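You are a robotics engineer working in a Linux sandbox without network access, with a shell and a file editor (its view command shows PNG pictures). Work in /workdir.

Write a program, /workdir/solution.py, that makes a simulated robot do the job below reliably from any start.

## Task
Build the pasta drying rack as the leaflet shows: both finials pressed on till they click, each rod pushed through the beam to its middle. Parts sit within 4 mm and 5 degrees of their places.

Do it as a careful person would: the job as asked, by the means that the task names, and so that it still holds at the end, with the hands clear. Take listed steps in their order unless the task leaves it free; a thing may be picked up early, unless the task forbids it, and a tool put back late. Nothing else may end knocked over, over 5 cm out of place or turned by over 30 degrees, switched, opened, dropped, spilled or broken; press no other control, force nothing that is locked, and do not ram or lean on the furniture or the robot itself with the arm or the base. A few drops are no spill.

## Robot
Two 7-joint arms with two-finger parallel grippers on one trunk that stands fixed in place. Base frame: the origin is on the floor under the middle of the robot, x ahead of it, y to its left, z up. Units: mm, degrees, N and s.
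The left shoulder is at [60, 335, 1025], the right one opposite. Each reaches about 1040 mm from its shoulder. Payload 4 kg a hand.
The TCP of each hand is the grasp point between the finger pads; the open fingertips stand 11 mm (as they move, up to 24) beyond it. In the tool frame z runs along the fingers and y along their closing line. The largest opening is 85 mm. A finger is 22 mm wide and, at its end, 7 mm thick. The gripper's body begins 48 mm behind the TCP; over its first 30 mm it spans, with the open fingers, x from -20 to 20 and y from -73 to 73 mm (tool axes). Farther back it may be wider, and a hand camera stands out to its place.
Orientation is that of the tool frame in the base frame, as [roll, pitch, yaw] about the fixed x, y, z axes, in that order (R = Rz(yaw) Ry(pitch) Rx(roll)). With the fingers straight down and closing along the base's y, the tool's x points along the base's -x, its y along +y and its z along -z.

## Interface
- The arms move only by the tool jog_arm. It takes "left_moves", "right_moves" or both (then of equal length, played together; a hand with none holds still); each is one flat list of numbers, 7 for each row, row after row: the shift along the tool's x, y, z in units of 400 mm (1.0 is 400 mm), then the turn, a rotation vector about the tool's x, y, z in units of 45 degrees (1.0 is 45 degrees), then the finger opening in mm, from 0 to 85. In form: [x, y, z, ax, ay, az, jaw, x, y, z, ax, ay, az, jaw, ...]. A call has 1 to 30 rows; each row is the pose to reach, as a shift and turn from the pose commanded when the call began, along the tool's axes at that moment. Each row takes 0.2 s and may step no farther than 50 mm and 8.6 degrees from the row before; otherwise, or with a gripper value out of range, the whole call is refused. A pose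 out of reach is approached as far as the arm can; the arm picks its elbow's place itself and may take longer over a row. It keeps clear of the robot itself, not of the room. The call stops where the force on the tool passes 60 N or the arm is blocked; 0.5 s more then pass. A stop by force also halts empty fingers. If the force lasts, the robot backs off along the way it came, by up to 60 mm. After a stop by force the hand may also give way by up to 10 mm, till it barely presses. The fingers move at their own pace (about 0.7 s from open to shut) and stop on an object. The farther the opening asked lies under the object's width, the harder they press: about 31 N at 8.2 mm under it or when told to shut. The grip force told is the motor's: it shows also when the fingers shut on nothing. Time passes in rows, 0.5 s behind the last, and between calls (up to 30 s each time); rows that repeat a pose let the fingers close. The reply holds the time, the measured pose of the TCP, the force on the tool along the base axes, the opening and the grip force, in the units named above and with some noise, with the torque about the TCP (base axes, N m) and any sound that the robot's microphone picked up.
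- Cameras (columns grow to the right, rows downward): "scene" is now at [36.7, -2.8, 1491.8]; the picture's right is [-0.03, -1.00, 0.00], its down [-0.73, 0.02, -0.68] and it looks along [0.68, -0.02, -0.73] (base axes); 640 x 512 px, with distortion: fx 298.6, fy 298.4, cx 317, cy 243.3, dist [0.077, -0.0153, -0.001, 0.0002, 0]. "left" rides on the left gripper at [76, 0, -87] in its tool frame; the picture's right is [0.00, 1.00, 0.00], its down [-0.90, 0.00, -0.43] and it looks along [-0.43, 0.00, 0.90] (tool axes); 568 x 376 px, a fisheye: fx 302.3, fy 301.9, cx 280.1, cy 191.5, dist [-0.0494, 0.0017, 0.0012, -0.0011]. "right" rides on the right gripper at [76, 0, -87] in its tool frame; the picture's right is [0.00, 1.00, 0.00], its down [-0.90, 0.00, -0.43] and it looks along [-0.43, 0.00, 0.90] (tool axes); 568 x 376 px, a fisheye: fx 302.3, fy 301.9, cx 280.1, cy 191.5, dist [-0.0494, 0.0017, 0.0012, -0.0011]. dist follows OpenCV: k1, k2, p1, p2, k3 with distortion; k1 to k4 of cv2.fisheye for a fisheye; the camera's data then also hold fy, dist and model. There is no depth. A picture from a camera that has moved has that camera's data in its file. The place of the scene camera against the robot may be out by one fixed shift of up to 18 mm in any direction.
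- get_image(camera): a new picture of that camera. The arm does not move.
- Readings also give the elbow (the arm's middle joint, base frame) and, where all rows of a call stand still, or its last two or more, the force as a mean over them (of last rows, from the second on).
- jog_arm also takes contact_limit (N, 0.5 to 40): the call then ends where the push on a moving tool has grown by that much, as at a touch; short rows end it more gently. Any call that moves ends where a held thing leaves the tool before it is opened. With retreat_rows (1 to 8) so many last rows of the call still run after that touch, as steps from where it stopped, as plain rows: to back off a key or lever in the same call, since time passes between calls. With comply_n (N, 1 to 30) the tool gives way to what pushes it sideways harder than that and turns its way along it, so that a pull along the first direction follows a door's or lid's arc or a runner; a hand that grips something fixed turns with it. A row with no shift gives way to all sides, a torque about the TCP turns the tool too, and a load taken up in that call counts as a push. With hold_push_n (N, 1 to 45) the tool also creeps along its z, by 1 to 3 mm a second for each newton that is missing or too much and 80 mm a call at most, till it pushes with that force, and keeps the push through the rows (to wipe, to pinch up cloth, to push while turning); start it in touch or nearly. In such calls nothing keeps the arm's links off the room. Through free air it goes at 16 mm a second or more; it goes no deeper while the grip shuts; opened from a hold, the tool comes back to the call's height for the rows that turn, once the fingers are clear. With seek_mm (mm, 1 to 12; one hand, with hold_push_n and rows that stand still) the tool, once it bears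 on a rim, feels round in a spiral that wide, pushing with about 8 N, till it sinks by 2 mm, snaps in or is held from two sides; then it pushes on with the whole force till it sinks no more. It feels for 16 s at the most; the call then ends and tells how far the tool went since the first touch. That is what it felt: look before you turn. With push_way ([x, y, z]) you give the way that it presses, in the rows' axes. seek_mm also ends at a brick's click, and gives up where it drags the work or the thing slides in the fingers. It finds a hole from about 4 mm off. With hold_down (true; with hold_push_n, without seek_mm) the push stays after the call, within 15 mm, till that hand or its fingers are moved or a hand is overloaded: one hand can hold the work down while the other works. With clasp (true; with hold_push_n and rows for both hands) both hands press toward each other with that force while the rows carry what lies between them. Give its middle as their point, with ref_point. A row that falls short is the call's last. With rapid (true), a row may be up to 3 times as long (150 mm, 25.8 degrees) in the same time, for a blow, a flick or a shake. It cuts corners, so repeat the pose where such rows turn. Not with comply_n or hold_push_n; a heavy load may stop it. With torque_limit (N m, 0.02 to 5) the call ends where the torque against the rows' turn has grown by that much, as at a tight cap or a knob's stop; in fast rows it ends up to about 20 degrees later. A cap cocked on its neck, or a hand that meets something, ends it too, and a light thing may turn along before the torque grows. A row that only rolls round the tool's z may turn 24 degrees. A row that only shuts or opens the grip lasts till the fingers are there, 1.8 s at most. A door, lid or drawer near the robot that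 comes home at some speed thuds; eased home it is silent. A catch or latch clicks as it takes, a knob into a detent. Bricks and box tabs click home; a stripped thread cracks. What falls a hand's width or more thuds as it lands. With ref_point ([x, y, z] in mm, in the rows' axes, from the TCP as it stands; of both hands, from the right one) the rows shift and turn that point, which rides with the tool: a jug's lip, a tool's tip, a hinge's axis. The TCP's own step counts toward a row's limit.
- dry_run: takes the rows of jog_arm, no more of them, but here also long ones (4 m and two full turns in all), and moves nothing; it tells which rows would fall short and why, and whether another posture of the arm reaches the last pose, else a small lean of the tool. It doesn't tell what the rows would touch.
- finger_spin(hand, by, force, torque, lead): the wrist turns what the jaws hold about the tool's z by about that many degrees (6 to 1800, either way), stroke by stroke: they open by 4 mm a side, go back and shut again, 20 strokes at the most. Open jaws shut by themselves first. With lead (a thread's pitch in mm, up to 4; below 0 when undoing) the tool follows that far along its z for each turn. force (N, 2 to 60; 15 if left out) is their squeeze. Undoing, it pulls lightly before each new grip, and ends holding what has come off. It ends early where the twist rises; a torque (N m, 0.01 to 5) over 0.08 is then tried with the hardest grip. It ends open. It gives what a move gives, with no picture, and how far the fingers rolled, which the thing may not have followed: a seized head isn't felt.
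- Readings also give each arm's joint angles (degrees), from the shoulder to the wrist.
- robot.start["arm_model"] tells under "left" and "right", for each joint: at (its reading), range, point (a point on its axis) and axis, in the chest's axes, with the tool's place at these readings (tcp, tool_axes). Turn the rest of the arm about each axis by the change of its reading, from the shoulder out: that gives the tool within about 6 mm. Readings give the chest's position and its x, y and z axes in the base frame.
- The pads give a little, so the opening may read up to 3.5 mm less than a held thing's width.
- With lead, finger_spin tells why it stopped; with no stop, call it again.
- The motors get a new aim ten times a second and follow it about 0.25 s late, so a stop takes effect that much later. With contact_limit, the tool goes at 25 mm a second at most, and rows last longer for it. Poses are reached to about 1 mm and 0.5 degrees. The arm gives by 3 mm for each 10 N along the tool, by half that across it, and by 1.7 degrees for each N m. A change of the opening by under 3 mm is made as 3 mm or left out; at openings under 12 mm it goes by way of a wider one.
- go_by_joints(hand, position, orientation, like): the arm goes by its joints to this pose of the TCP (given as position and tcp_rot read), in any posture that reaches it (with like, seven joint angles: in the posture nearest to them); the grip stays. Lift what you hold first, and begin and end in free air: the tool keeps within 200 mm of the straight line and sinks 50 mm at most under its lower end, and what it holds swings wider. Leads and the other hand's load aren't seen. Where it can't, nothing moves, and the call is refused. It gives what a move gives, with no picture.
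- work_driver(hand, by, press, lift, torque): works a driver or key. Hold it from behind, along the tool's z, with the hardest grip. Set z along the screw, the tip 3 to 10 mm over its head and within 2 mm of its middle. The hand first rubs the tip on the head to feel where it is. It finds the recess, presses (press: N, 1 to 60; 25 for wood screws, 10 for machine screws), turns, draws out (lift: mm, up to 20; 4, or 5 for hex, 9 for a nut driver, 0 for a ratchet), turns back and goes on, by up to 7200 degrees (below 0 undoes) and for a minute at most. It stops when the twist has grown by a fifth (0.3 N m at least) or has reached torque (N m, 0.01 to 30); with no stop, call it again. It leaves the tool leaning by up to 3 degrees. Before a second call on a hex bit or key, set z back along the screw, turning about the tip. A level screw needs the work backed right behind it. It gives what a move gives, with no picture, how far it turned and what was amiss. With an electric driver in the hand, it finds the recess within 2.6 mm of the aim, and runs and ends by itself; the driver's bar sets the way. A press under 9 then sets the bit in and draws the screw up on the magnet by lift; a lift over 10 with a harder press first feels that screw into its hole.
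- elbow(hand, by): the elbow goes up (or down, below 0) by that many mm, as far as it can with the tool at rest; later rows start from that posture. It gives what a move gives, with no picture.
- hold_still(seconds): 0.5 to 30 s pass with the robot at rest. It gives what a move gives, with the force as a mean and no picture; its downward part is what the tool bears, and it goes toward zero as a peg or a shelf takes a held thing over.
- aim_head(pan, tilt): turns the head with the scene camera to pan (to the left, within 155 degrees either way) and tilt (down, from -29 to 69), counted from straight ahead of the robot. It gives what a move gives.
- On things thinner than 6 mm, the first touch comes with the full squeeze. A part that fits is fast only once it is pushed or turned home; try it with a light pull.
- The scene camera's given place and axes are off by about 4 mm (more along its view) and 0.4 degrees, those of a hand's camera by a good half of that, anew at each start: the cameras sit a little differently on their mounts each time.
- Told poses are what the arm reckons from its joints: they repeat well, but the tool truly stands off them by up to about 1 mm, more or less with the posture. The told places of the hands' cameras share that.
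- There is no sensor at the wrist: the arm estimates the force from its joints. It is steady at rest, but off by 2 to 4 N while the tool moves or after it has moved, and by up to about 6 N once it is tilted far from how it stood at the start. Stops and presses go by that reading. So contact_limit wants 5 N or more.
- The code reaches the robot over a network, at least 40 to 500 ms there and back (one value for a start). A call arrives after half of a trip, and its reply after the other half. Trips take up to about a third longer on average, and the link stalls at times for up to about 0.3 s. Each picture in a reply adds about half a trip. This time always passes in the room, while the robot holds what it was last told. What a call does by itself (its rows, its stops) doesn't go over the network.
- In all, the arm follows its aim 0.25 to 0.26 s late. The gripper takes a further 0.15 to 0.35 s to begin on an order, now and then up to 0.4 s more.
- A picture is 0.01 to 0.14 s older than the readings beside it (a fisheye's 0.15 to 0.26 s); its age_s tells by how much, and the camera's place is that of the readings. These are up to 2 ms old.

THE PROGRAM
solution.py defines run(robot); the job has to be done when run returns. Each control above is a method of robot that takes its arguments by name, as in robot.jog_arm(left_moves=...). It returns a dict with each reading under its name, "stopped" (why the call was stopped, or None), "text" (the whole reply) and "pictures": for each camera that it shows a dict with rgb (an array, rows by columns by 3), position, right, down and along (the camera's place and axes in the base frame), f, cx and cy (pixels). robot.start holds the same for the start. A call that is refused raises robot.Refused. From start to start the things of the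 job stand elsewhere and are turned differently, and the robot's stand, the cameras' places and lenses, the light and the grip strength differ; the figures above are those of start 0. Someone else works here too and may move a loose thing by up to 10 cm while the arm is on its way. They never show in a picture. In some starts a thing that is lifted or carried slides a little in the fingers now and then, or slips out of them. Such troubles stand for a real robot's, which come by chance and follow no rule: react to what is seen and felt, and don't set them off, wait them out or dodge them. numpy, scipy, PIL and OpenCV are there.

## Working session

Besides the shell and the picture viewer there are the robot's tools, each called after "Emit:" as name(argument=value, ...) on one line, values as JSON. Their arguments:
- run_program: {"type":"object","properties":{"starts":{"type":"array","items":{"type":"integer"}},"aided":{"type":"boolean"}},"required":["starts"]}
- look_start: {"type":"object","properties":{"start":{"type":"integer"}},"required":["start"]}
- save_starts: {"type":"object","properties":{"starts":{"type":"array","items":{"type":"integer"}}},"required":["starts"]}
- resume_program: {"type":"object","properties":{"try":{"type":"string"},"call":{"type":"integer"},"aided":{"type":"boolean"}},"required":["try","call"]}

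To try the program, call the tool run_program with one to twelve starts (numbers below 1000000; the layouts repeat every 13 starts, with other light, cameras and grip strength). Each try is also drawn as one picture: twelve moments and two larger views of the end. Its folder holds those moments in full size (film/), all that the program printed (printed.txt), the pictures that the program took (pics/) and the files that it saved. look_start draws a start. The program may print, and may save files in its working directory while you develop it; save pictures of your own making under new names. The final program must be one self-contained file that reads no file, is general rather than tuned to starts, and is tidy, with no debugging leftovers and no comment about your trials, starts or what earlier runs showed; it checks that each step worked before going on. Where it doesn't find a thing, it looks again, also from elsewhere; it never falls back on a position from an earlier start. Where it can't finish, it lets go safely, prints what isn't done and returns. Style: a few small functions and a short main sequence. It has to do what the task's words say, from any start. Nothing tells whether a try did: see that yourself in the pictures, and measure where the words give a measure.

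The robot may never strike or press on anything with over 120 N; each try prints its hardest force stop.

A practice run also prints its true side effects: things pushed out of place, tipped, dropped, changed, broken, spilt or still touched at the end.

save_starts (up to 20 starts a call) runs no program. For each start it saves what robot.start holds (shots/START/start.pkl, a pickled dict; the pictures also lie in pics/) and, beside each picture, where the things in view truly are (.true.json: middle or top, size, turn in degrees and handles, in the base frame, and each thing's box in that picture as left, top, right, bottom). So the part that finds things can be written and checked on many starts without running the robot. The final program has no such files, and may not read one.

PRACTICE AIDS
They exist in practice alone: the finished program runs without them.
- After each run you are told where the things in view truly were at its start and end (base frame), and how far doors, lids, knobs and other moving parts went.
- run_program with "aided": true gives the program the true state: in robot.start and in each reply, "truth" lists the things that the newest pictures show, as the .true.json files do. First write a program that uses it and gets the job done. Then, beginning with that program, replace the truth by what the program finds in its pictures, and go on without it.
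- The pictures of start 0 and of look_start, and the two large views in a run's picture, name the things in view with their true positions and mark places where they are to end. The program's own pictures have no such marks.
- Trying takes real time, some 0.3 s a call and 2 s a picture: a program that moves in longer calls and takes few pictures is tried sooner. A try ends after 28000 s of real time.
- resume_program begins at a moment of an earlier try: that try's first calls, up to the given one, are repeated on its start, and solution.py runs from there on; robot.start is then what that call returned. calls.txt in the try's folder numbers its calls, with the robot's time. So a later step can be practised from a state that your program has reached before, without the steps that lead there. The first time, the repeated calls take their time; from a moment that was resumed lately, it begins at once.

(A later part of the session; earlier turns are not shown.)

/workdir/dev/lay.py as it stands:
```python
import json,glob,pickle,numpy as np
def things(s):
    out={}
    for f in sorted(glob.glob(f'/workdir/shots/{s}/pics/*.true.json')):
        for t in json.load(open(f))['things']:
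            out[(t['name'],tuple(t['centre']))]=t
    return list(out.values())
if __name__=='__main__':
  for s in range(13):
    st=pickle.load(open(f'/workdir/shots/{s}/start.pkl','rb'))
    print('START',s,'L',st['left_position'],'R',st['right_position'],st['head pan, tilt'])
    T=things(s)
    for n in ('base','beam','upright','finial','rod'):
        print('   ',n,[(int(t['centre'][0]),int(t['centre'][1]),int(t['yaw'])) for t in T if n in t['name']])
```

```bash
cd /workdir && cat dev/act.py
```

```text
# ---------------------------------------------------------------- checking by sight

def sight(view, parts, slacks, pivot=None, least=0.55):
    """The move by which parts come to match a picture.  Of several slacks, a later one has to match clearly better."""
    fits = [view.fit(parts, slack, pivot) for slack in slacks]
    move, share = fits[np.argmax([share - 0.05 * number for number, (_, share) in enumerate(fits)])]
    if share < least:
        raise Trouble(f"the {parts[0].kind.name} is not where it should be")
    return move


def sight_rack(cell, view):
    """Take the rack's pose from a picture, by all its parts but the rods."""
    cell.place_rack(frame((*cell.rack[:2, 3], TABLE_Z + BASE.lying[2, 3]), Z, cell.rack[:3, 0]))
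    parts = [part for part in cell.built if part.kind is not ROD]
    cell.place_rack(sight(view, parts, [(2, 2, 1.2, 0.2, 0.2, 0.6), (6, 6, 1.5, 0.3, 0.3, 2)]) @ cell.rack)


def sight_held(view, arm, eye):
    """Take from a picture how the part sits in the fingers; it may have slid between them."""
    slacks = [(1, 0.4, 1, 0.3, 0.5, 0.3), (7, 0.5, 7, 0.5, 8, 0.5)] if eye is arm else [(3, 3, 3, 1, 1, 1), (8, 3, 8, 1, 5, 1)]
    part = arm.part
    part.pose = sight(view, [part], slacks[part.kind is ROD:], arm.pose, 0.45) @ part.pose
    arm.held = inv(arm.pose) @ part.pose


def middle_for(rod):
    return pose((0, HOLES[np.abs(HOLES - rod.seat[1, 3]).argmin()], 178.5))


def sight_rod(cell, view, rod):
    """Find a rod in its hole: first its slant, then where its ends match.  A long end sinks by the hole's play."""
    x = rod.seat[0, 3]
    hole = cell.rack @ middle_for(rod) @ pose(turn=np.degrees(0.92 / np.clip(112.5 - abs(x), 12, 28)) * np.sign(x) * (abs(x) > 14) * Y)
    rod.pose = hole @ pose(x * X)
    rod.pose = sight(view, [rod], [(0.1, 0.5, 0.3, 0.1, 0.2, 1.5)], hole, 0.5) @ rod.pose
    rod.pose = max((pose(shift * rod.pose[:3, 0]) for shift in range(-25, 26)), key=partial(view.support, rod)) @ rod.pose
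    rod.pose = sight(view, [rod], [(3, 0.5, 0.3, 0.1, 0.2, 0.5)], hole, 0.5) @ rod.pose
    rod.seat = inv(cell.rack) @ rod.pose


def sight_seated(cell, view, part):
    """How a part sits in the rack, by a picture in which the rack was just sighted."""
    if part.kind is ROD:
        sight_rod(cell, view, part)
        return part.seat
    return inv(cell.rack) @ sight(view, [part], [(3, 3, 3, 1, 1, 1)], least=0.5) @ part.pose


def overlook(cell, y):
    """Bring a hand's camera over the rods' near ends, where they stand out against the table; gives that arm."""
    options = [(abs(lean - 30) * (1 + (lean > 30)) + abs(yaw) / 2 + abs(side) / 4 + RNG.uniform(0, 30 * cell.setbacks), arm,
                [cell.rack @ frame((-100, y + side, 178.5), -Z, heading(yaw)) @ pose(turn=lean * Y) @ pose((23, 0, -134))])
               for arm in cell.arms for lean in (30, 20, 38, 46) for yaw in (0, 20, -20) for side in (0, 50, -50)]
    plan = cheapest(options, cell.reach)[1]
    if not plan:
        raise Trouble("the rack cannot be brought into view")
    cell.travel(plan.arm, plan.q)
    return plan.arm


# ---------------------------------------------------------------- taking, handing over and putting down

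def grip_part(cell, plan):
    """Come over a part, make sure of its place, and shut the fingers on it; false if it lies otherwise than planned for."""
    arm, part, poses, lie = plan.arm, plan.part, plan.poses, plan.part.lie
    cell.travel(arm, plan.q)
    arm.exits = [poses[0]]
    for _ in range(3):
        arm.go(poses[1], jaw=cell.opening(poses[2], part.kind, part)[0])
        view, before = cell.look(arm), poses[2]
        if part in cell.built:
            sight_rack(cell, view)
            sight_rod(cell, view, part)
        elif refine(view, part, 0.03) < 0.55:
            raise Trouble(f"the {part.kind.name} is not where it was")
        poses = taking(part.pose @ plan.roll, part.lie, plan.grip)
        shift, turn = apart(before, poses[2])
        if part.lie is not lie or turn > 15:
            arm.back_out()
            return False
        if shift < 6:
            break
    arm.go(poses[1])
    arm.exits = [poses[3]]
    arm.move(poses[2], step=6, contact_limit=10)
    high = arm.pose[2, 3] - poses[2][2, 3]
    if high > 7:
        raise Trouble(f"the fingers cannot get down to the {part.kind.name}")
    part.pose = part.pose @ plan.roll
    arm.grasp(part, pose(high * Z) @ poses[2])
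    return True


def fetch(cell, kind, seat):
    """Take up a loose part for a seat; gives the arm that holds it.  One that lies awkwardly is first laid anew."""
    for _ in range(6):
        direct = plan_taking(cell, kind, seat)
        plan = direct or plan_taking(cell, kind, None)
        if not plan:
            break
        plan.part.pose = plan.at
        if grip_part(cell, plan):
            cell.loose.remove(plan.part)
            plan.arm.back_out()
            if direct:
                return plan.arm
            put_down(cell, plan.arm)
    raise Trouble(f"no {kind.name} lies within reach")


def hand_over(cell, giver):
    """Pass the beam to the other hand, which can then carry it out ahead of itself."""
    taker, beam, offer = giver.other, giver.part, plan_offer(cell, giver, giver.held)[1]
    if not offer:
        raise Trouble("the beam cannot change hands")
    cell.travel(giver, offer.q)
    giver.stand = giver.q
    plan = cell.reach(taker, [beam.pose @ cross_grip(giver) @ pose(-back * Z) for back in (120, 0)])[1]
    if plan.q is None:
        raise Trouble("the beam cannot change hands")
    cell.travel(taker, plan.q)
    taker.exits = [plan.poses[0]]
    for back in (120, 60):
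        taker.go(beam.pose @ cross_grip(giver) @ pose(-back * Z), jaw=60)
        sight_held(cell.look(taker), giver, taker)
    home = beam.pose @ cross_grip(giver)
    taker.go(home, step=10, contact_limit=10)
    taker.grasp(beam, home)
    taker.exits, giver.stand, beam.lie = [], giver.home, TIPPED_BEAM
    giver.release(50)
    giver.go(giver.pose @ pose(-90 * Z))
    return taker


def put_down(cell, arm):
    """Lay the held part on a free place of the table."""
    part, plan = arm.part, plan_laying(cell, arm, arm.part, arm.held)[1]
    if not plan:
        raise Trouble(f"there is no place to put the {part.kind.name} down")
    cell.travel(arm, plan.q)
    arm.move(pose(20 * Z) @ plan.poses[1])
    arm.move(plan.poses[1], step=4, contact_limit=8)
    arm.release(cell.opening(arm.pose, part.kind)[0])
    part.lie = laid(part)
    cell.loose.append(part)
    arm.move(plan.poses[0])


# ---------------------------------------------------------------- seating

PROBES = ((0, 0), (0, 0), (1.5, 0), (-1.5, 0), (0.5, 1.5), (0.5, -1.5), (3, 0), (-3, 0), (2, 2), (2, -2), (-2, -2), (-2, 2))


def aim(cell, arm, seat, short):
    """The tool pose that has the held part so far short of a seat.  A rod is aimed a little high, as it droops."""
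    return cell.rack @ pose(Z * (arm.part.kind is ROD)) @ seat @ pose(-short * arm.part.kind.way) @ inv(arm.held)


def way_left(cell, arm, seat):
    return -(inv(cell.rack @ seat) @ arm.part.pose)[:3, 3] @ arm.part.kind.way


def line_up(cell, arm, eye, seat):
    """Bring the held part squarely before its seat, seeing both in one picture."""
    kind = arm.part.kind
    for _ in range(3):
        arm.go(aim(cell, arm, seat, kind.gap), step=15)
        view = cell.look(eye)
        sight_rack(cell, view)
        sight_held(view, arm, eye)
        shift, turn = apart(aim(cell, arm, seat, kind.gap), arm.pose)
        if shift < 2.5 and turn < 1.5:
            break
    arm.go(aim(cell, arm, seat, kind.gap - 5), step=10)


def press(arm, home, rim, click):
    """Press down toward a tool pose till it is reached, or else till it clicks, and ease off; gives the height left.
    It is no use pressing on where the tool is held up higher than rim, or slides on past its home."""
    free, arm.clicked = arm.force[2], False
    arm.move(pose(-2 * Z) @ home, step=4, contact_limit=10)
    for _ in range(20):
        left, aimed = arm.pose[2, 3] - home[2, 3], arm.aim[2, 3] - home[2, 3]
        if not (-2.5 if click else 2) < left < rim or arm.clicked or arm.force[2] - free > (28 if left < 8 else 12) or left - aimed > 30:
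            break
        arm.move(pose((aimed - 4) * Z) @ home, step=4, rest=2)
    arm.move(pose(left * Z) @ home, step=8)
    return left


def lower(cell, arm, seat):
    """Press the held part down onto its seat; false if it meets the rim or jams."""
    return press(arm, aim(cell, arm, seat, 0), arm.part.kind.gap - 14, arm.part.kind is FINIAL) < 8


def start_rod(cell, arm, seat):
    """Put the held rod's tip into its hole; false if it makes the beam lean instead."""
    arm.move(aim(cell, arm, seat, 104), step=4, contact_limit=6)
    top = [part for part in cell.built if part.kind is BEAM or part.kind is FINIAL]
    lean = sight(cell.look(arm), top, [(1, 1, 1, 0.2, 2, 0.5)], cell.rack, 0.45)
    left = way_left(cell, arm, inv(cell.rack) @ lean @ cell.rack @ seat)
    return left < 108.5 and arm.move(aim(cell, arm, seat, ROD_STARTED), step=4, contact_limit=6)


def slide_rod(cell, arm, seat, short):
    """Slide the held rod in its hole till it is so far short of its middle.  It goes a little nose down:
    the beam leans that way under the drag, and would lock on a level rod."""
    left = way_left(cell, arm, seat)
    tilted = pose(seat[:3, 3], 2 * np.sign(left - short) * Y) @ pose(-seat[:3, 3]) @ seat
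    arm.move(aim(cell, arm, tilted, left))
    arm.move(aim(cell, arm, tilted, short), step=4, contact_limit=6)
    arm.move(aim(cell, arm, seat, way_left(cell, arm, seat)))


def leave(cell, arm, part, seat=None):
    """Let go of a part that is in the rack, and draw back."""
    part.seat, arm.exits = inv(cell.rack) @ part.pose if seat is None else seat, [arm.pose @ pose(-110 * Z)]
    arm.release(cell.opening(arm.pose, part.kind)[0])
    cell.built.append(part)
    cell.place_rack(cell.rack)
    arm.back_out()


def insert(cell, arm, seat):
    """Carry the held part to its seat and put it in; gives the part, and the arm whose camera has it in view."""
    part, kind, eye = arm.part, arm.part.kind, arm
    plan = plan_seating(cell, arm, kind, arm.held, seat)[1]
    if not plan and part.lie is BEAM:
        return insert(cell, hand_over(cell, arm), seat)
    if not plan:
        raise Trouble(f"the {kind.name} cannot be seated with this grip")
    cell.travel(arm, plan.q)
    arm.go(plan.poses[0])
    if kind is BEAM:
        arm.stand = arm.q
        eye = cell.face(cell.rack @ pose(170 * Z), [arm.other], -45 * np.sign(arm.other.points[1, 1]), 30) or arm
        arm.stand = arm.home
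    view = cell.look(eye)
    sight_rack(cell, view)
    sight_held(view, arm, eye)
    arm.exits, side = plan.poses[:1], inv(arm.held)[:3, 1]
    for along, across in PROBES:
        probe = plan.seat @ pose(along * np.cross(side, kind.way) + across * side)
        line_up(cell, arm, eye, probe)
        arm.exits.append(aim(cell, arm, probe, kind.gap))
        if (start_rod if kind is ROD else lower)(cell, arm, probe):
            break
        arm.move(arm.exits.pop(), step=10)
    else:
        raise Trouble(f"the {kind.name} does not go in")
    part.fast = kind is not FINIAL
    if kind is ROD and not short_of_home(kind, arm.held):
        slide_rod(cell, arm, probe, 1)
    leave(cell, arm, part, None if kind is ROD else plan.seat)
    part.fast = part.fast or arm.clicked
    return part, eye


# ---------------------------------------------------------------- setting right what is in the rack

def shift_rod(cell, eye, rod):
    """Take a rod that is in the beam by its near end, and slide it to just short of its middle; gives the arm that did."""
    seat, short = middle_for(rod), 10 if rod.seat[0, 3] > 0 else 1

    def price(arm, grip):
        poses = taking(rod.pose, ROD, grip)
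        home = cell.rack @ seat @ pose(-short * X) @ inv(rod.pose) @ poses[2]
        cost, plan = cell.reach(arm, poses[:3] + [home, home @ pose(-110 * Z)])
        plan.part, plan.roll, plan.grip = rod, np.eye(4), grip
        return cost, plan

    plan = cheapest([(abs(lean - 40) + 60 * (arm is not eye), arm, (-75, lean, 0))
                     for arm in cell.arms for lean in (40, 25, 10, -5)], price)[1]
    if not plan or not grip_part(cell, plan):
        raise Trouble("the rod's end is out of reach")
    cell.built.remove(rod)
    try:
        slide_rod(cell, plan.arm, seat, short)
    finally:
        leave(cell, plan.arm, rod)
    return plan.arm


def point_at(cell, eye, ways):
    """Bring the shut fingers of a hand up to the rack; gives the arm and the pose it is to push to.

    ways: each a cost, and the tool's poses in the rack's frame before and after the push."""
    def price(arm, before, after):
        cost, plan = cell.reach(arm, [cell.rack @ T for T in (before @ pose(-100 * Z), before, after)])
        return cost, (plan, before, after)

    choice = cheapest([(cost + 60 * (arm is not eye), arm, *poses) for arm in cell.arms for cost, *poses in ways], price)[1]
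    if not choice:
        raise Trouble("the rack is out of reach")
    (plan, before, after), arm = choice, choice[0].arm
    cell.travel(arm, plan.q)
    arm.go(plan.poses[0], jaw=0, rest=4)
    sight_rack(cell, cell.look(arm))
    arm.exits = [plan.poses[0], cell.rack @ before]
    arm.go(cell.rack @ before, step=20)
    return arm, cell.rack @ after


def nudge_rod(cell, eye, rod):
    """Push a rod the last bit by its end: hanging free, it does not drag the beam along.  Gives the arm that did."""
    ends, ways = (apply(rod.seat, -110 * X), apply(middle_for(rod), -102.7 * X)), []
    for lean in (35, 47, 20, 5):
        x, z = FINGERTIP[(FINGERTIP @ heading(lean)[:2]).argmax()]
        ways.append((abs(lean - 35), *(frame(end, -Z, X) @ pose(turn=lean * Y) @ pose((-x, 0, -z)) for end in ends)))
    arm, goal = point_at(cell, eye, ways)
    arm.move(goal, step=3, contact_limit=6)
    rod.seat = middle_for(rod)
    arm.back_out()
    return arm


def press_home(cell, eye, part):
    """Press on a part's top with the shut fingers till it clicks, or bears as much as that can take; gives the arm."""
    top = part.seat[:3, 3] + (part.kind.size[2] / 2 - 3) * Z
    tips = [(lean + abs(yaw) / 10, frame(top, -Z, heading(yaw)) @ pose(turn=lean * Y) @ pose(-24 * Z))
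            for lean in (0, 15, 30) for yaw in (0, 45, -45)]
    arm, goal = point_at(cell, eye, [(cost, pose(28 * Z) @ T, T) for cost, T in tips])
    part.fast = -2.5 < press(arm, goal, 20, True) < 20 or arm.clicked
    arm.back_out()
    return arm


def set_right(cell, eye, part):
    mend = press_home if part.kind is not ROD else nudge_rod if -20 < part.seat[0, 3] < 0 else shift_rod
    return mend(cell, eye, part)


# ---------------------------------------------------------------- the job

def build_in(cell, kind, seat):
    """One step of the leaflet, taken up from wherever it stands, and checked; rods are centred exactly afterwards."""
    part = next((part for part in cell.built if part.kind is kind and abs(part.seat[1, 3] - seat[1, 3]) < 12), None)
    if part:
        eye = overlook(cell, seat[1, 3] / 2)
    else:
        part, eye = insert(cell, next((arm for arm in cell.arms if arm.part), None) or fetch(cell, kind, seat), seat)
    for _ in range(5):
        view = cell.look(eye)
        sight_rack(cell, view)
        if apart(sight_seated(cell, view, part), seat)[0] < (20 if kind is ROD else 3.5) and part.fast:
            return
        eye = set_right(cell, eye, part)
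    raise Trouble(f"the {kind.name} does not sit right")


def finish(cell):
    """Look the rack over from above; centre the rods, and press the finials again if one was heard to come off."""
    for _ in range(6):
        eye = overlook(cell, 0)
        view = cell.look(eye)
        sight_rack(cell, view)
        if any(arm.popped for arm in cell.arms):
            eye.popped = eye.other.popped = False
            for part in cell.built:
                part.fast = part.kind is not FINIAL
        faults = [part for part in cell.built if not part.fast or part.kind is ROD and abs(sight_seated(cell, view, part)[0, 3]) > 2.4]
        if not faults:
            return
        for part in faults:
            eye = set_right(cell, eye, part)
    raise Trouble("the rods do not come to their middles")


def withdraw(cell, put_back):
    """Back both hands out of the work; if asked, they also lay back what they hold."""
    for arm in cell.arms:
        arm.stand = arm.home
        arm.back_out()
    for arm in cell.arms:
        if arm.part and put_back:
            put_down(cell, arm)


def insist(cell, work, *details):
    """Do a piece of work; after a trouble look over the table anew and try again, every second time with a new grip."""
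    for cell.setbacks in range(7):
        try:
            if any(arm.brushed for arm in cell.arms):
                cell.arrange(cell.table, min(cell.berth + 15, 55))
            if cell.setbacks:
                withdraw(cell, cell.setbacks % 2 == 0)
                cell.survey()
            return work(cell, *details)
        except (Trouble, cell.robot.Refused) as trouble:
            print("Trouble:", last := trouble)
    raise Trouble(last)


def clear_hands(cell):
    """Let go safely and take both hands away from the rack."""
    for work in [partial(withdraw, cell, True)] + [partial(cell.travel, arm, arm.home) for arm in cell.arms]:
        with suppress(Trouble, cell.robot.Refused):
            work()


def run(robot):
    cell = None
    todo = [("finding the parts", Cell.survey), *((kind.name, build_in, kind, seat) for kind, seat in STEPS), ("centring", finish)]
    try:
        cell = Cell(robot)
        while todo:
            insist(cell, *todo[0][1:])
            todo.pop(0)
    except (Trouble, robot.Refused) as trouble:
        print("Stopped:", trouble)
    if cell:
        clear_hands(cell)
    print("Not done: " + ", ".join(step[0] for step in todo) if todo else "The rack is built.")
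```

```bash
cd /workdir && cat dev/dbg.py dev/inj.py; cat dev/lg.sh; cat dev/st5.py; ls runs | tail -30
```

```text
import pickle,time,traceback
_LOG=open('log.txt','w')
def log(*a): print(*a,file=_LOG,flush=True)
def LOG(a, tag, extra=''):
    r = a.reply; h = a.side
    more = {k: v for k, v in r.items() if k not in ('stopped', 'text', 't', 'truth', 'pictures') and not k.startswith(('left_', 'right_', 'chest', 'head', 'left joints', 'right joints', 'stopped'))}
    log(f"  {r['t']:6.1f} {h[0]} {tag} {r[h+'_position']} F{r[h+'_force']} w{r[h+'_width']}/{r[h+'_finger_force']} q{np.round(a.q).astype(int).tolist()} {extra} {(r['stopped'] or '')[:220]} {more or ''}")
def _wrap(cls, name, after):
    old = getattr(cls, name)
    def new(self, *a, **k):
        try: out = old(self, *a, **k)
        except Exception as e:
            log('  EXC', name, type(e).__name__, str(e)[:150]); raise
        after(self, out, a, k); return out
    setattr(cls, name, new)
def r1(v,n=1): return np.round(v,n).tolist()
def six(T): return np.concatenate([T[:3,3],turn_of(T)])
_wrap(Arm, 'swing', lambda s, o, a, k: LOG(s, 'gbj', 'dq %d'%np.abs(a[0]-s.q).max()))
_wrap(Arm, 'move', lambda s, o, a, k: LOG(s, 'move', ('e%s'%r1(six(inv(a[0])@s.pose)) if a and a[0] is not None else '')+(' cl' if 'contact_limit' in k else '')))
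NV=[0]
_init=View.__init__
def _vinit(self,picture,*a,**k):
    _init(self,picture,*a,**k); self.picture=picture; self.number=NV[0]; NV[0]+=1
View.__init__=_vinit
_fit=View.fit
def _vfit(self,parts,slack,pivot=None):
    t=time.process_time(); M,share=_fit(self,parts,slack,pivot); t=time.process_time()-t
    P=pose(parts[0].pose[:3,3]) if pivot is None else pivot
    name=getattr(parts[0].kind,'name','pads')+('+%d'%(len(parts)-1) if len(parts)>1 else '')
    log(f"     fit v{self.number} {name} s{slack[0]} share {share:.2f} d{r1(six(inv(P)@M@P))} at {r1((M@parts[0].pose)[:3,3])} {t:.1f}s")
    if not hasattr(self,'fits'): self.fits=[]
    self.fits.append(dict(name=name,parts=desc(parts),move=M,slack=slack,pivot=pivot,share=share,others=desc([p for p in self.parts if p not in parts])))
    save(self)
    return M,share
View.fit=_vfit
def desc(parts): return [(getattr(p.kind,'name',None) or float(p.kind.solids[0].corners[:,1].min()*2),p.pose) for p in parts]
def save(v):
    pickle.dump(dict(picture=v.picture,pose=v.pose,fits=getattr(v,'fits',[]),parts=desc(v.parts)),open('v%03d.pkl'%v.number,'wb'))
_wrap(Cell,'look',lambda s,o,a,k:(log('     look v%d'%o.number),save(o)))

class Counted:
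    def __init__(s,r): s.r=r; s.n=0; s.start=r.start; s.Refused=r.Refused; s.truth=None
    def __getattr__(s,name):
        def call(**k):
            s.n+=1; out=getattr(s.r,name)(**k)
            if name=='get_image' and 'truth' in out:
                s.truth=out['truth']; log('      T',truthline(out['truth']))
            if name in('hold_still','get_image') and 'heard' in out: log('   HEARD',out['heard'])
            return out
        return call
WANT=lambda t:t['centre'][2]>775 and t['name'].split()[-1] in('beam','rod','finial')
def resumed(robot,s,step):
    now=dict(robot.start); robot.start.update(pickle.load(open(f'/workdir/shots/{s}/start.pkl','rb')))
    c=Cell(robot)
    for a in c.arms: a.read(robot.hold_still(seconds=0.5))
    far=pose((3000,0,0))
    c.built=[Part(BASE,far,np.eye(4))]+[Part(k,far,seat) for k,seat in STEPS[:step]]
    c.place_rack(c.table@pose((315,590,753.5)))
    c.survey()
    return c

def truthline(truth):
    beam=[t for t in truth if t['name'].endswith('beam') and abs(t['centre'][2]-932)<4]; out=[]; xs=[]
    for t in truth:
        n=t['name'].split()[-1]
        if n=='rod' and beam and abs(t['centre'][2]-932)<3:
            a=heading(beam[0]['yaw']-90); a=a*np.sign(a[0]+1e-9); d=np.subtract(t['centre'],beam[0]['centre'])
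            if abs(d@a)<20: xs.append('%.0f:%.1f'%(d@np.cross(Z,a),d@a)); continue
        if t['centre'][2]>775 and n in('beam','rod','finial','upright') and not(n=='upright' and beam) or n=='base':
            out.append(f"{n[:3]} {[int(v) for v in t['centre']]} {int(t['yaw'])} {t['tilt']}")
    return ' | '.join(out)+' X '+' '.join(xs)
_build_in=build_in
def build_in(cell,kind,seat):
    log('STEP',[s is seat for _,s in STEPS].index(True),kind.name,cell.robot.n)
    try: return _build_in(cell,kind,seat)
    except (Trouble,cell.robot.Refused) as e: log('TROUBLE',type(e).__name__,str(e)[:200],[f.name for f in traceback.extract_tb(e.__traceback__) if f.name not in('new','call')][2:]); raise
def _note(name,after=None):
    old=globals()[name]
    def new(*a,**k):
        log('  >',name); out=old(*a,**k)
        if after: log('  <',name,after(out,a))
        return out
    globals()[name]=new
for _n in('nudge_rod','shift_rod','press_home','hand_over','put_down','slide_rod','line_up','withdraw'): _note(_n)
_note('sight_seated',lambda o,a:r1(six(o))); _note('start_rod',lambda o,a:o); _note('press',lambda o,a:o); _note('overlook',lambda o,a:(o.side,r1(six(inv(a[0].rack)@o.pose),0)))
_note('refine',lambda o,a:(round(o,2),a[1].lie is a[1].kind,r1(six(a[1].pose),0)))
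_finish=finish
def finish(cell):
    log('STEP 13 finish',cell.robot.n)
    try: return _finish(cell)
    except (Trouble,cell.robot.Refused) as e: log('TROUBLE',type(e).__name__,str(e)[:200]); raise
_note('plan_taking',lambda o,a:o and (o.arm.side,o.grip,r1(six(o.at)),r1(turn_of(o.roll),0),"relay"*(a[2] is None)))
_wrap(Cell,'survey',lambda s,o,a,k:log('  SURVEY',r1(six(s.rack)),[(p.kind.name[:3],*r1(p.pose[:3,3],0)) for p in s.loose]))
_run=run
def run(robot):
    robot=Counted(robot); _run(robot); log('END',robot.n)


_IR=None; _DROP=[None]
def _drop(arm):
    _DROP[0]=None; log('  DROP',arm.part.kind.name,r1(arm.part.pose[:3,3],0))
    arm.move(jaw=min(arm.part.kind.size)+10); arm.move(jaw=0)
_fetch=fetch
def fetch(cell,kind,seat):
    global _IR
    if _IR is None: _IR=np.random.default_rng(int(abs(np.sum(cell.robot.start['pictures']['scene']['rgb'].astype(int)))))
    arm=_fetch(cell,kind,seat)
    if not cell.setbacks and _IR.uniform()<(0.22 if kind is ROD else 0.4):
        _DROP[0]=int(_IR.integers(0,3))
        if _DROP[0]==0: _drop(arm)
    return arm
_swing=Arm.swing
def _sw(self,q):
    if self.part and _DROP[0]:
        _DROP[0]-=1
        if _DROP[0]==0:
            _swing(self,self.q+_IR.uniform(0.3,1)*(q-self.q)); _drop(self)
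    _swing(self,q)
Arm.swing=_sw
#!/bin/sh
# lg.sh run from to : compact log between STEP numbers
awk -v a="$2" -v b="$3" '/^STEP/{s=$2} s!=""&&s>=a&&s<=b' /workdir/runs/$1/log.txt | grep -v ' gbj \|look v' | sed 's/ q\[[^]]*\]//; s/, /,/g; s/  */ /g' | cut -c1-${4:-170}
import re,glob,sys
for d in sorted(glob.glob('/workdir/runs/%s_*'%sys.argv[1])):
    out=[]
    for l in open(d+'/log.txt'):
        if l.startswith('STEP'):
            st=l.split()[1]
        if 'DROP' in l: out.append('\n   s%s D %s'%(st,l.split('DROP')[1].strip().replace('.0','').replace(', ',',')))
        if l.startswith('TROUBLE'):
            t=l[16:].split('[')[0].strip(); t=t.replace('the ','').replace('lies within reach','').replace(' hand has lost its part','-lost')
            if out and out[-1].rstrip('+')=='|'+t: out[-1]+='+'
            else: out.append('|'+t)
    print(d[-2:],' '.join(out))
031_start68
031_start69
031_start70
031_start71
031_start72
031_start73
033_start73
036_start70
036_start73
036_start74
036_start75
036_start76
036_start77
036_start78
036_start79
036_start80
036_start81
036_start82
036_start83
038_start78
039_start71
039_start78
039_start84
039_start85
039_start86
039_start87
039_start88
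039_start89
039_start90
039_start91
```

```bash
cd /workdir && python dev/st5.py 039; grep -n "TROUBLE\|^STEP\|SURVEY\|EXC" runs/039_start90/log.txt | cut -c1-260 | head -80
```

```text
71 
78 |left-lost |right-lost+ |right hand was held up: None |fingers cannot get down to rod++
84 |stopped (right hand): arm was blocked (upper arm on something outside); commanded pose is now measured one
85 
86 |left-lost |no rod ++++++
87 |upright is not where it was
88 
89 
90 |beam does not go in |right arm finds no way |base is not where it should be |rod does not go in
91 
144:  SURVEY [452.9, 617.6, 753.6, -0.0, -0.1, 52.2] [('bea', 440.0, 460.0, 755.0), ('upr', 259.0, 555.0, 754.0), ('upr', 430.0, 382.0, 754.0), ('fin', 491.0, 235.0, 754.0), ('fin', 281.0, 450.0, 754.0), ('rod', 815.0, 372.0, 756.0), ('rod', 692.0, 402.0, 756.
145:STEP 0 upright 16
192:STEP 1 upright 42
250:STEP 2 beam 73
514:TROUBLE Trouble the beam does not go in ['insert']
520:  EXC swing Refused it found no way there; nothing moved
522:  EXC swing Refused it found no way there; nothing moved
525:  EXC swing Refused it found no way there; nothing moved
529:  EXC swing Refused it found no way there; nothing moved
531:  EXC swing Refused it found no way there; nothing moved
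532:  EXC swing Refused it found no way there; nothing moved
533:  EXC survey Trouble the right arm finds no way
672:  SURVEY [452.2, 617.7, 753.5, 0.0, -0.0, 52.2] [('bea', 496.0, 347.0, 755.0), ('fin', 491.0, 235.0, 754.0), ('fin', 280.0, 450.0, 754.0), ('rod', 774.0, 383.0, 756.0), ('rod', 692.0, 398.0, 756.0), ('rod', 816.0, 375.0, 756.0), ('rod', 197.0, 741.0, 756.0
673:STEP 2 beam 261
912:STEP 3 finial 401
917:  EXC swing Refused it found no way there; nothing moved
919:  EXC swing Refused it found no way there; nothing moved
922:  EXC swing Refused it found no way there; nothing moved
925:  EXC swing Refused it found no way there; nothing moved
926:  EXC swing Refused it found no way there; nothing moved
927:  EXC swing Refused it found no way there; nothing moved
928:TROUBLE Trouble the right arm finds no way ['fetch', 'grip_part', 'travel', 'travel']
1053:  SURVEY [452.6, 617.9, 753.7, 0.0, -0.1, 52.3] [('fin', 491.0, 236.0, 754.0), ('fin', 281.0, 450.0, 754.0), ('rod', 692.0, 398.0, 756.0), ('rod', 775.0, 384.0, 756.0), ('rod', 816.0, 375.0, 756.0), ('rod', 146.0, 808.0, 756.0), ('rod', 197.0, 741.0, 756.
1054:STEP 3 finial 427
1124:STEP 4 finial 452
1196:STEP 5 rod 479
1319:STEP 6 rod 552
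1394:STEP 7 rod 594
1515:STEP 8 rod 665
1571:TROUBLE Trouble the base is not where it should be ['insert', 'line_up', 'sight_rack', 'sight']
1576:  EXC swing Refused it found no way there; nothing moved
1677:  SURVEY [448.6, 616.6, 753.4, 0.0, -0.0, 53.2] [('rod', 690.0, 402.0, 756.0), ('rod', 772.0, 386.0, 756.0), ('rod', 813.0, 373.0, 756.0), ('rod', 731.0, 392.0, 756.0)]
1678:STEP 8 rod 728
1852:TROUBLE Trouble the rod does not go in ['insert']
1906:  SURVEY [450.4, 615.8, 753.5, 0.0, -0.0, 53.4] [('rod', 774.0, 384.0, 756.0), ('rod', 815.0, 375.0, 756.0), ('rod', 692.0, 398.0, 756.0), ('rod', 445.0, 398.0, 746.0), ('rod', 733.0, 393.0, 756.0)]
1907:STEP 8 rod 854
2008:STEP 9 rod 912
2058:STEP 10 rod 941
2108:STEP 11 rod 970
2158:STEP 12 rod 999
2208:STEP 13 finish 1028
2348:  EXC swing Refused it found no way there; nothing moved
2349:  EXC swing Refused it found no way there; nothing moved
2350:  EXC swing Refused it found no way there; nothing moved
2351:  EXC swing Refused it found no way there; nothing moved
2352:  EXC swing Refused it found no way there; nothing moved
2353:  EXC swing Refused it found no way there; nothing moved
```

```bash
cd /workdir && cat runs/039_start84/printed.txt | cut -c1-400; grep -n "leant\|blocked\|on something" runs/039_start84/log.txt | cut -c1-400 | head; cat dev/t17.py; cat dev/h.py
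```

```text
Trouble: stopped (right hand): the arm was blocked (upper arm on something outside); the commanded pose is now the measured one
The rack is built.
882:   736.9 r gbj [934.6, -290.8, 1176.2] F[11.3, 2.4, 1.5] w11.5/42.9 q[3, 41, 0, 65, 85, 1, -75] dq 45 stopped (right hand): the arm was blocked (upper arm on something outside); the commanded pose is now the measured one {'the right upper arm leant on something, up to 119 N': '', 'hardest press of base, trunk or arm so far': '110 N', 'stops so far': 1}
883:   738.1 r gbj [927.4, -281.0, 1163.2] F[-13.2, 15.0, -11.6] w11.5/42.4 q[0, 41, -5, 66, 84, 2, -69] dq 35 stopped (right hand): the arm was blocked (upper arm on something outside); the commanded pose is now the measured one {'the right upper arm leant on something, up to 138 N': '', 'hardest press of base, trunk or arm so far': '119 N', 'stops so far': 2}
884:TROUBLE Trouble stopped (right hand): the arm was blocked (upper arm on something outside); the commanded pose is now the measured one ['insert', 'travel', 'travel']
886:   742.9 r gbj [933.9, -258.7, 1058.8] F[-2.8, -0.3, 1.5] w11.5/42.3 q[4, 47, -1, 67, 84, 1, -60] dq 4  {'the right upper arm leant on something, up to 145 N': '', 'hardest press of base, trunk or arm so far': '126 N', 'stops so far': 2}
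from h import *
from functools import partial
def setup(s):
    c=fake(s)
    for a in c.arms: a.stand=a.q; a.jaw=85; a.move=lambda T=None,a=a,**k: moveq(c,a,T)
    c.arrange(c.table,25); c.track=[]; c.note=''
    from t58 import true_table
    TT=true_table(c,s); poles=furniture(TT,0)[5:13]
    def swing(q,a):
        if a.side=='right': c.near.append(a.room(np.linspace(a.q,q,8)[1:],poles,a.other.q)[:,:8].min())
        if a.part: c.track+=list(apply(inv(c.table),a.forward(np.linspace(a.q,q,8))[0]))
        c.setq(a,q)
    for a in c.arms: a.swing=lambda q,a=a:swing(q,a)
    c.near=[]; r0=c.arms[1].room(c.arms[1].q[None],poles,c.arms[0].q)[0,:8].min()
    c.note='start %d home %d '%(r0,c.arms[1].room(c.arms[1].home[None],poles,c.arms[0].q)[0,:8].min())
    for spot in SURVEY[0]:
        a=c.face(c.table@pose((*spot,TABLE_Z+30)),c.arms); c.note+=a.side[0] if a else '-'
    c.arrange(TT,int(os.environ.get('BERTH',25))); c.note+=' first %d home %d'%(min(c.near),c.arms[1].room(c.arms[1].home[None],poles,c.arms[0].q)[0,:8].min())+str([a.forward(a.home[None])[0][0,:2].astype(int).tolist() for a in c.arms]).replace(' ',''); c.near=[]
    for t in things(s):
        for k in (BASE,BEAM,UPRIGHT,FINIAL,ROD):
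            if k.name in t['name'] and 'rest' not in t['name']:
                at=np.array(t['centre'],float)
                if any(np.linalg.norm(p.pose[:2,3]-at[:2])<3 for p in c.loose+c.built): continue
                T=pose((at[0],at[1],740),(t['yaw']+180+90*(k is ROD))*Z)@k.lying
                if k is BASE:
                    c.built=[Part(BASE,T,np.eye(4))]; c.place_rack(T@pose(turn=180*Z*(T[:3,0]@c.table[:3,0]<0)))
                else:
                    c.loose.append(Part(k,T))
                    if os.environ.get('TIP') and hasattr(k,'tipped'): c.loose[-1].lie=k.tipped; c.loose[-1].pose=pose((at[0],at[1],740),(t['yaw']+180)*Z)@k.tipped.lying
    return c
def moveq(c,a,T):
    if T is not None: c.setq(a,a.solve(T,a.q[None],15)[0][0])
def sim(c,s):
    out=[]; t0=time.time()
    for kind,seat in STEPS[:5 if os.environ.get('TIP') else 13]:
        t=time.time()
        p=plan_taking(c,kind,seat)
        if not p: out.append(kind.name+' NONE'); c.built.append(Part(kind,c.rack@seat,seat)); continue
        a=p.arm; tag=f"{kind.name[0]}{a.side[0].upper()}{p.grip[1]}"
        try:
            c.travel(a,p.q)
            for T in p.poses[:3]: a.move(T)
            c.loose.remove(p.part); a.part,a.held=p.part,inv(p.poses[2])@p.at@p.roll; a.move(p.poses[3])
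            cost,pl=plan_seating(c,a,kind,a.held,seat)
            if not pl and kind is BEAM:
                cost,o=plan_offer(c,a,a.held); c.travel(a,o.q); a.stand=a.q; b=a.other
                G=p.part.pose@cross_grip(a); c2,o2=c.reach(b,[G@pose(-120*Z),G]); tag+=f'>{cost:.0f},{c2:.0f}'
                c.travel(b,o2.q); b.move(G); b.part,b.held=p.part,inv(cross_grip(a)); a.part=None; a.move(o.poses[1]); a.stand=a.home; a=b
                cost,pl=plan_seating(c,a,kind,a.held,seat)
            c.travel(a,pl.q)
            for T in pl.poses[:2]: a.move(T)
            if kind is BEAM:
                a.stand=a.q; w=c.face(c.rack@pose(170*Z),[a.other],-45*np.sign(a.other.points[1,1]),30); tag+=' W' if w else ' noW'; a.stand=a.home
            a.move(pl.poses[2]); a.part=None; a.move(pl.poses[3])
            tr=np.array(c.track); c.track=[]; tag+=':x%d,z%d,L%d'%(tr[:,0].min()/10,tr[:,2].max()/10-74,np.linalg.norm(np.diff(tr,axis=0),axis=1).sum()/10)
        except (Trouble,AttributeError,TypeError) as e: tag+=' ERR '+str(e); a.part=None
        p.part.seat=seat; c.built.append(p.part); c.place_rack(c.rack)
        out.append(tag.replace(' ','') if 'ERR' not in tag else tag)
    print(c.note,round(time.time()-t0),'near %d'%min(c.near),' '.join(out),flush=True)
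if __name__=='__main__':
  for s in map(int,sys.argv[1:]):
    c=setup(s); print(s,len(c.loose),end=' '); sim(c,s)
import sys,pickle,glob,json,time,os,re
sys.path.insert(0,'/workdir/dev')
exec(''.join(open('/workdir/dev/%s.py'%n).read() for n in ('core','parts','vision','job','act')))
from lay import things
np.set_printoptions(precision=2,suppress=True,linewidth=200)
KINDS={k.name:k for k in (BASE,UPRIGHT,BEAM,FINIAL,ROD)}; KINDS['pads']=OPEN_PADS
LIES=[BASE,UPRIGHT,BEAM,FINIAL,ROD,TIPPED_BEAM,TIPPED_FINIAL,UPTURNED_FINIAL,BARE_ROD]; BEAM.tipped,FINIAL.tipped,ROD.tipped=TIPPED_BEAM,TIPPED_FINIAL,BARE_ROD
def lieno(p): return [l is p.lie for l in LIES].index(True)
def start(s): return pickle.load(open(f'/workdir/shots/{s}/start.pkl','rb'))
def draw(v,items,sc=1.6,crop=None,label=''):
    im=cv2.resize(np.clip(v.rgb,0,255).astype(np.uint8)[...,::-1],None,fx=sc,fy=sc,interpolation=cv2.INTER_CUBIC)
    for parts,move,col in items:
        p,_=v.outline(parts,move)
        if len(p):
          for u in (v.pixels(p)+.5)*sc-.5: cv2.circle(im,(int(u[0]*16),int(u[1]*16)),14,col,-1,cv2.LINE_AA,4)
    if crop: im=im[int(crop[1]*sc):int(crop[3]*sc),int(crop[0]*sc):int(crop[2]*sc)].copy()
    cv2.putText(im,str(label),(5,20),0,0.7,(0,255,255),2)
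    return im
def show(ims,cols):
    h=max(i.shape[0] for i in ims); w=max(i.shape[1] for i in ims); rows=(len(ims)+cols-1)//cols
    M=np.zeros((rows*h,cols*w,3),np.uint8)
    for k,i in enumerate(ims): M[k//cols*h:k//cols*h+i.shape[0],k%cols*w:k%cols*w+i.shape[1]]=i
    cv2.imwrite('/workdir/pics/a.png',M)
def six(T): return np.concatenate([T[:3,3],turn_of(T)])
def mkparts(l): return [Part(KINDS[n] if isinstance(n,str) else SimpleNamespace(name='hand',solids=fingers(round(abs(n)))),T) for n,T in l]
def load(f):
    d=pickle.load(open(f,'rb')); v=View(d['picture'],d['pose'],mkparts(d['parts'])); v.d=d
    return v
class FakeRobot:
    class Refused(Exception): pass
    def __init__(self,s): self.start=start(s)
def fake(s,log=False):
    """Cell whose arms move by the model alone."""
    c=Cell.__new__(Cell); r=c.robot=FakeRobot(s); c.loose=[]; c.built=[]; c.setbacks=0
    c.arms=L,R=Arm(r,'left'),Arm(r,'right'); L.other,R.other=R,L
    c.table=find_table([View(r.start['pictures']['scene'])]); c.berth=25; c.fixed=furniture(c.table,25); c.path=[]
    def setq(a,q):
        a.q=q; (at,),(Rm,),_,_=a.forward(q[None]); a.pose=frame(at,Rm[:,2],Rm[:,0]); c.path.append((a.side[0],*at.round().astype(int).tolist()))
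        if a.part: a.part.pose=a.pose@a.held
    for a in c.arms: a.swing=lambda q,a=a:setq(a,q)
    c.setq=setq
    return c
```

```bash
cd /workdir && sed -n 250,300p runs/039_start90/log.txt | sed 's/, /,/g; s/  */ /g' | cut -c1-230
```

```text
STEP 2 beam 73
 > plan_taking
 < plan_taking ('left',(-10,30,0),[439.8,460.0,755.1,-0.0,-0.0,46.3],[0.0,0.0,0.0],'')
 145.9 l gbj [290.7,461.9,857.2] F[2.0,-1.8,-0.2] w44.0/0.0 q[-20,20,-10,129,27,45,66] dq 0 
 149.8 l gbj [414.9,484.8,862.1] F[0.6,-1.6,0.7] w44.0/0.1 q[-66,30,-25,121,-32,34,115] dq 1 
 151.1 l move [432.0,465.5,806.7] F[-1.1,-0.1,-0.6] w44.0/0.1 q[-64,39,-28,123,-36,22,118] e[0.5,1.4,0.2,-0.0,0.3,-0.3] 
 look v16
 > refine
 fit v16 beam s4 share 0.96 d[-0.1,1.7,1.1,-0.0,-0.0,0.0] at [439.7,461.8,756.3] 0.1s
 fit v16 beam s4 share 0.95 d[-0.7,2.1,1.8,-0.2,0.1,0.0] at [439.1,462.2,756.9] 0.1s
 fit v16 beam s4 share 0.97 d[-0.1,1.7,1.2,-0.0,-0.0,0.0] at [439.7,461.7,756.2] 0.1s
 fit v16 beam s4 share 0.27 d[1.0,-0.1,-0.5,0.0,0.0,0.1] at [440.8,459.9,753.5] 0.1s
 < refine (np.float64(0.96),True,[440.0,462.0,756.0,-0.0,-0.0,46.0])
 153.6 l move [432.1,468.2,808.0] F[-1.2,0.0,-0.5] w44.0/0.0 q[-64,39,-28,123,-35,23,118] e[0.2,0.5,-0.1,-0.1,0.3,-0.3] 
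 155.8 l move [432.3,468.1,769.5] F[1.2,-0.8,-0.8] w44.0/0.0 q[-65,46,-30,123,-36,16,121] e[0.1,0.5,0.4,-0.1,0.3,-0.3] cl 
 157.8 l move [432.1,468.5,769.8] F[0.7,-0.2,0.0] w28.0/31.2 q[-65,46,-30,123,-35,16,121] 
 159.8 l move [432.3,468.1,859.8] F[0.8,-1.4,-2.8] w28.0/30.7 q[-61,30,-24,121,-35,33,114] e[0.3,0.5,0.1,-0.3,0.2,0.1] 
 162.3 l gbj [478.9,552.6,991.1] F[1.0,-1.3,-2.9] w28.0/30.9 q[-76,33,-42,92,-14,61,96] dq 0 
 164.3 l gbj [401.2,660.4,1094.3] F[-0.2,0.3,-1.9] w28.0/30.4 q[-89,30,-46,74,-9,82,87] dq 1 
 165.2 l move [402.1,659.2,1092.2] F[0.3,-1.0,-2.4] w28.0/30.7 q[-89,30,-46,75,-9,81,87] e[-0.2,0.5,1.5,-0.0,0.3,-0.2] 
 175.0 r gbj [232.3,19.6,1050.5] F[-1.0,-0.4,0.1] w85.3/0.1 q[46,-3,-4,116,-24,48,6] dq 3 
 182.5 r gbj [318.6,237.5,1040.9] F[-1.1,-1.9,0.5] w85.3/0.0 q[44,21,-15,104,-55,17,-125] dq 1 
 185.2 r gbj [393.4,358.3,1091.8] F[-1.3,-0.5,-1.8] w85.3/0.1 q[58,36,-2,65,-19,38,-151] dq 1 
 look v17
 fit v17 base+2 s2 share 0.92 d[-0.7,-0.1,-0.6,-0.0,-0.1,-0.1] at [452.3,619.8,752.9] 0.1s
 fit v17 base+2 s6 share 0.92 d[-0.6,-0.0,-0.7,0.0,-0.1,-0.1] at [452.4,619.8,752.8] 0.1s
 fit v17 beam s3 share 0.85 d[-0.5,-2.1,2.1,-0.6,-0.5,-0.6] at [411.7,654.2,1076.9] 0.1s
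 fit v17 beam s8 share 0.85 d[-0.4,-2.0,2.2,-0.6,-0.5,-0.6] at [411.7,654.1,1076.9] 0.1s
 > line_up
 189.2 l move [442.8,623.4,1000.0] F[-0.1,-0.1,-1.2] w28.0/31.0 q[-84,33,-45,89,-9,62,88] e[0.7,0.6,1.2,-0.2,-0.2,0.2] 
 look v18
 fit v18 base+2 s2 share 0.88 d[-0.1,-0.0,-0.5,0.0,-0.1,0.0] at [452.2,619.7,753.0] 0.1s
 fit v18 base+2 s6 share 0.88 d[-0.1,0.1,-0.5,0.0,-0.1,-0.0] at [452.2,619.8,753.0] 0.1s
 fit v18 beam s3 share 0.82 d[-0.4,0.6,0.2,0.3,-0.0,-0.2] at [451.9,618.4,984.3] 0.1s
 fit v18 beam s8 share 0.82 d[-0.5,0.5,0.2,0.3,-0.0,-0.2] at [451.9,618.5,984.3] 0.1s
 191.8 l move [442.8,624.4,996.6] F[0.5,0.0,-1.5] w28.0/30.7 q[-85,33,-45,89,-9,62,88] e[0.6,0.3,-0.2,-0.0,0.3,-0.1] 
 > press
 193.8 l move [443.3,625.2,981.0] F[-0.8,0.0,0.0] w28.0/30.9 q[-84,34,-44,90,-8,60,89] e[18.4,-1.0,-30.7,0.0,0.1,-0.0] cl stopped in row 7 (left hand): the force on the tool changed by as much as was asked; the commanded pose now 
 195.3 l move [443.2,625.1,980.9] F[-0.9,0.2,7.1] w28.0/30.3 q[-84,34,-44,91,-8,59,89] e[2.2,-0.5,-3.3,0.3,0.1,0.1] 
 196.5 l move [443.2,625.3,980.8] F[-1.9,0.0,14.6] w28.0/30.5 q[-84,34,-44,91,-8,59,89] e[4.0,-0.7,-6.7,0.5,0.2,0.2] 
 197.4 l move [442.1,624.6,980.9] F[-0.6,0.4,0.0] w28.0/31.3 q[-84,34,-44,91,-8,60,89] e[-0.2,0.6,-0.3,0.0,0.2,-0.0] 
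 < press 33.63314430537855
 198.6 l move [443.8,623.9,1001.6] F[0.0,-0.1,-1.5] w28.0/31.0 q[-84,33,-44,89,-9,63,88] e[1.5,0.0,0.4,0.0,-0.0,-0.0] 
 > line_up
 199.4 l move [442.3,624.6,1001.4] F[0.5,-0.4,-1.9] w28.0/31.0 q[-84,33,-44,89,-9,63,88] e[0.0,0.4,-0.3,-0.1,0.1,-0.0] 
 look v19
 fit v19 base+2 s2 share 0.87 d[0.1,-0.0,-0.5,0.0,-0.1,-0.0] at [452.3,619.7,753.0] 0.1s
 fit v19 base+2 s6 share 0.87 d[0.2,0.1,-0.6,0.0,-0.1,-0.0] at [452.3,619.8,752.9] 0.1s
 fit v19 beam s3 share 0.81 d[-1.1,-0.5,0.1,0.3,2.7,-0.2] at [451.7,620.0,985.7] 0.1s
 fit v19 beam s8 share 0.83 d[-1.1,-0.3,0.0,0.2,2.9,0.0] at [451.5,619.9,985.7] 0.1s
 202.0 l move [442.8,623.5,1001.6] F[1.6,0.4,-1.8] w28.0/30.6 q[-82,32,-43,88,-7,64,86] e[-0.1,0.5,0.0,0.0,0.0,0.1] 
```

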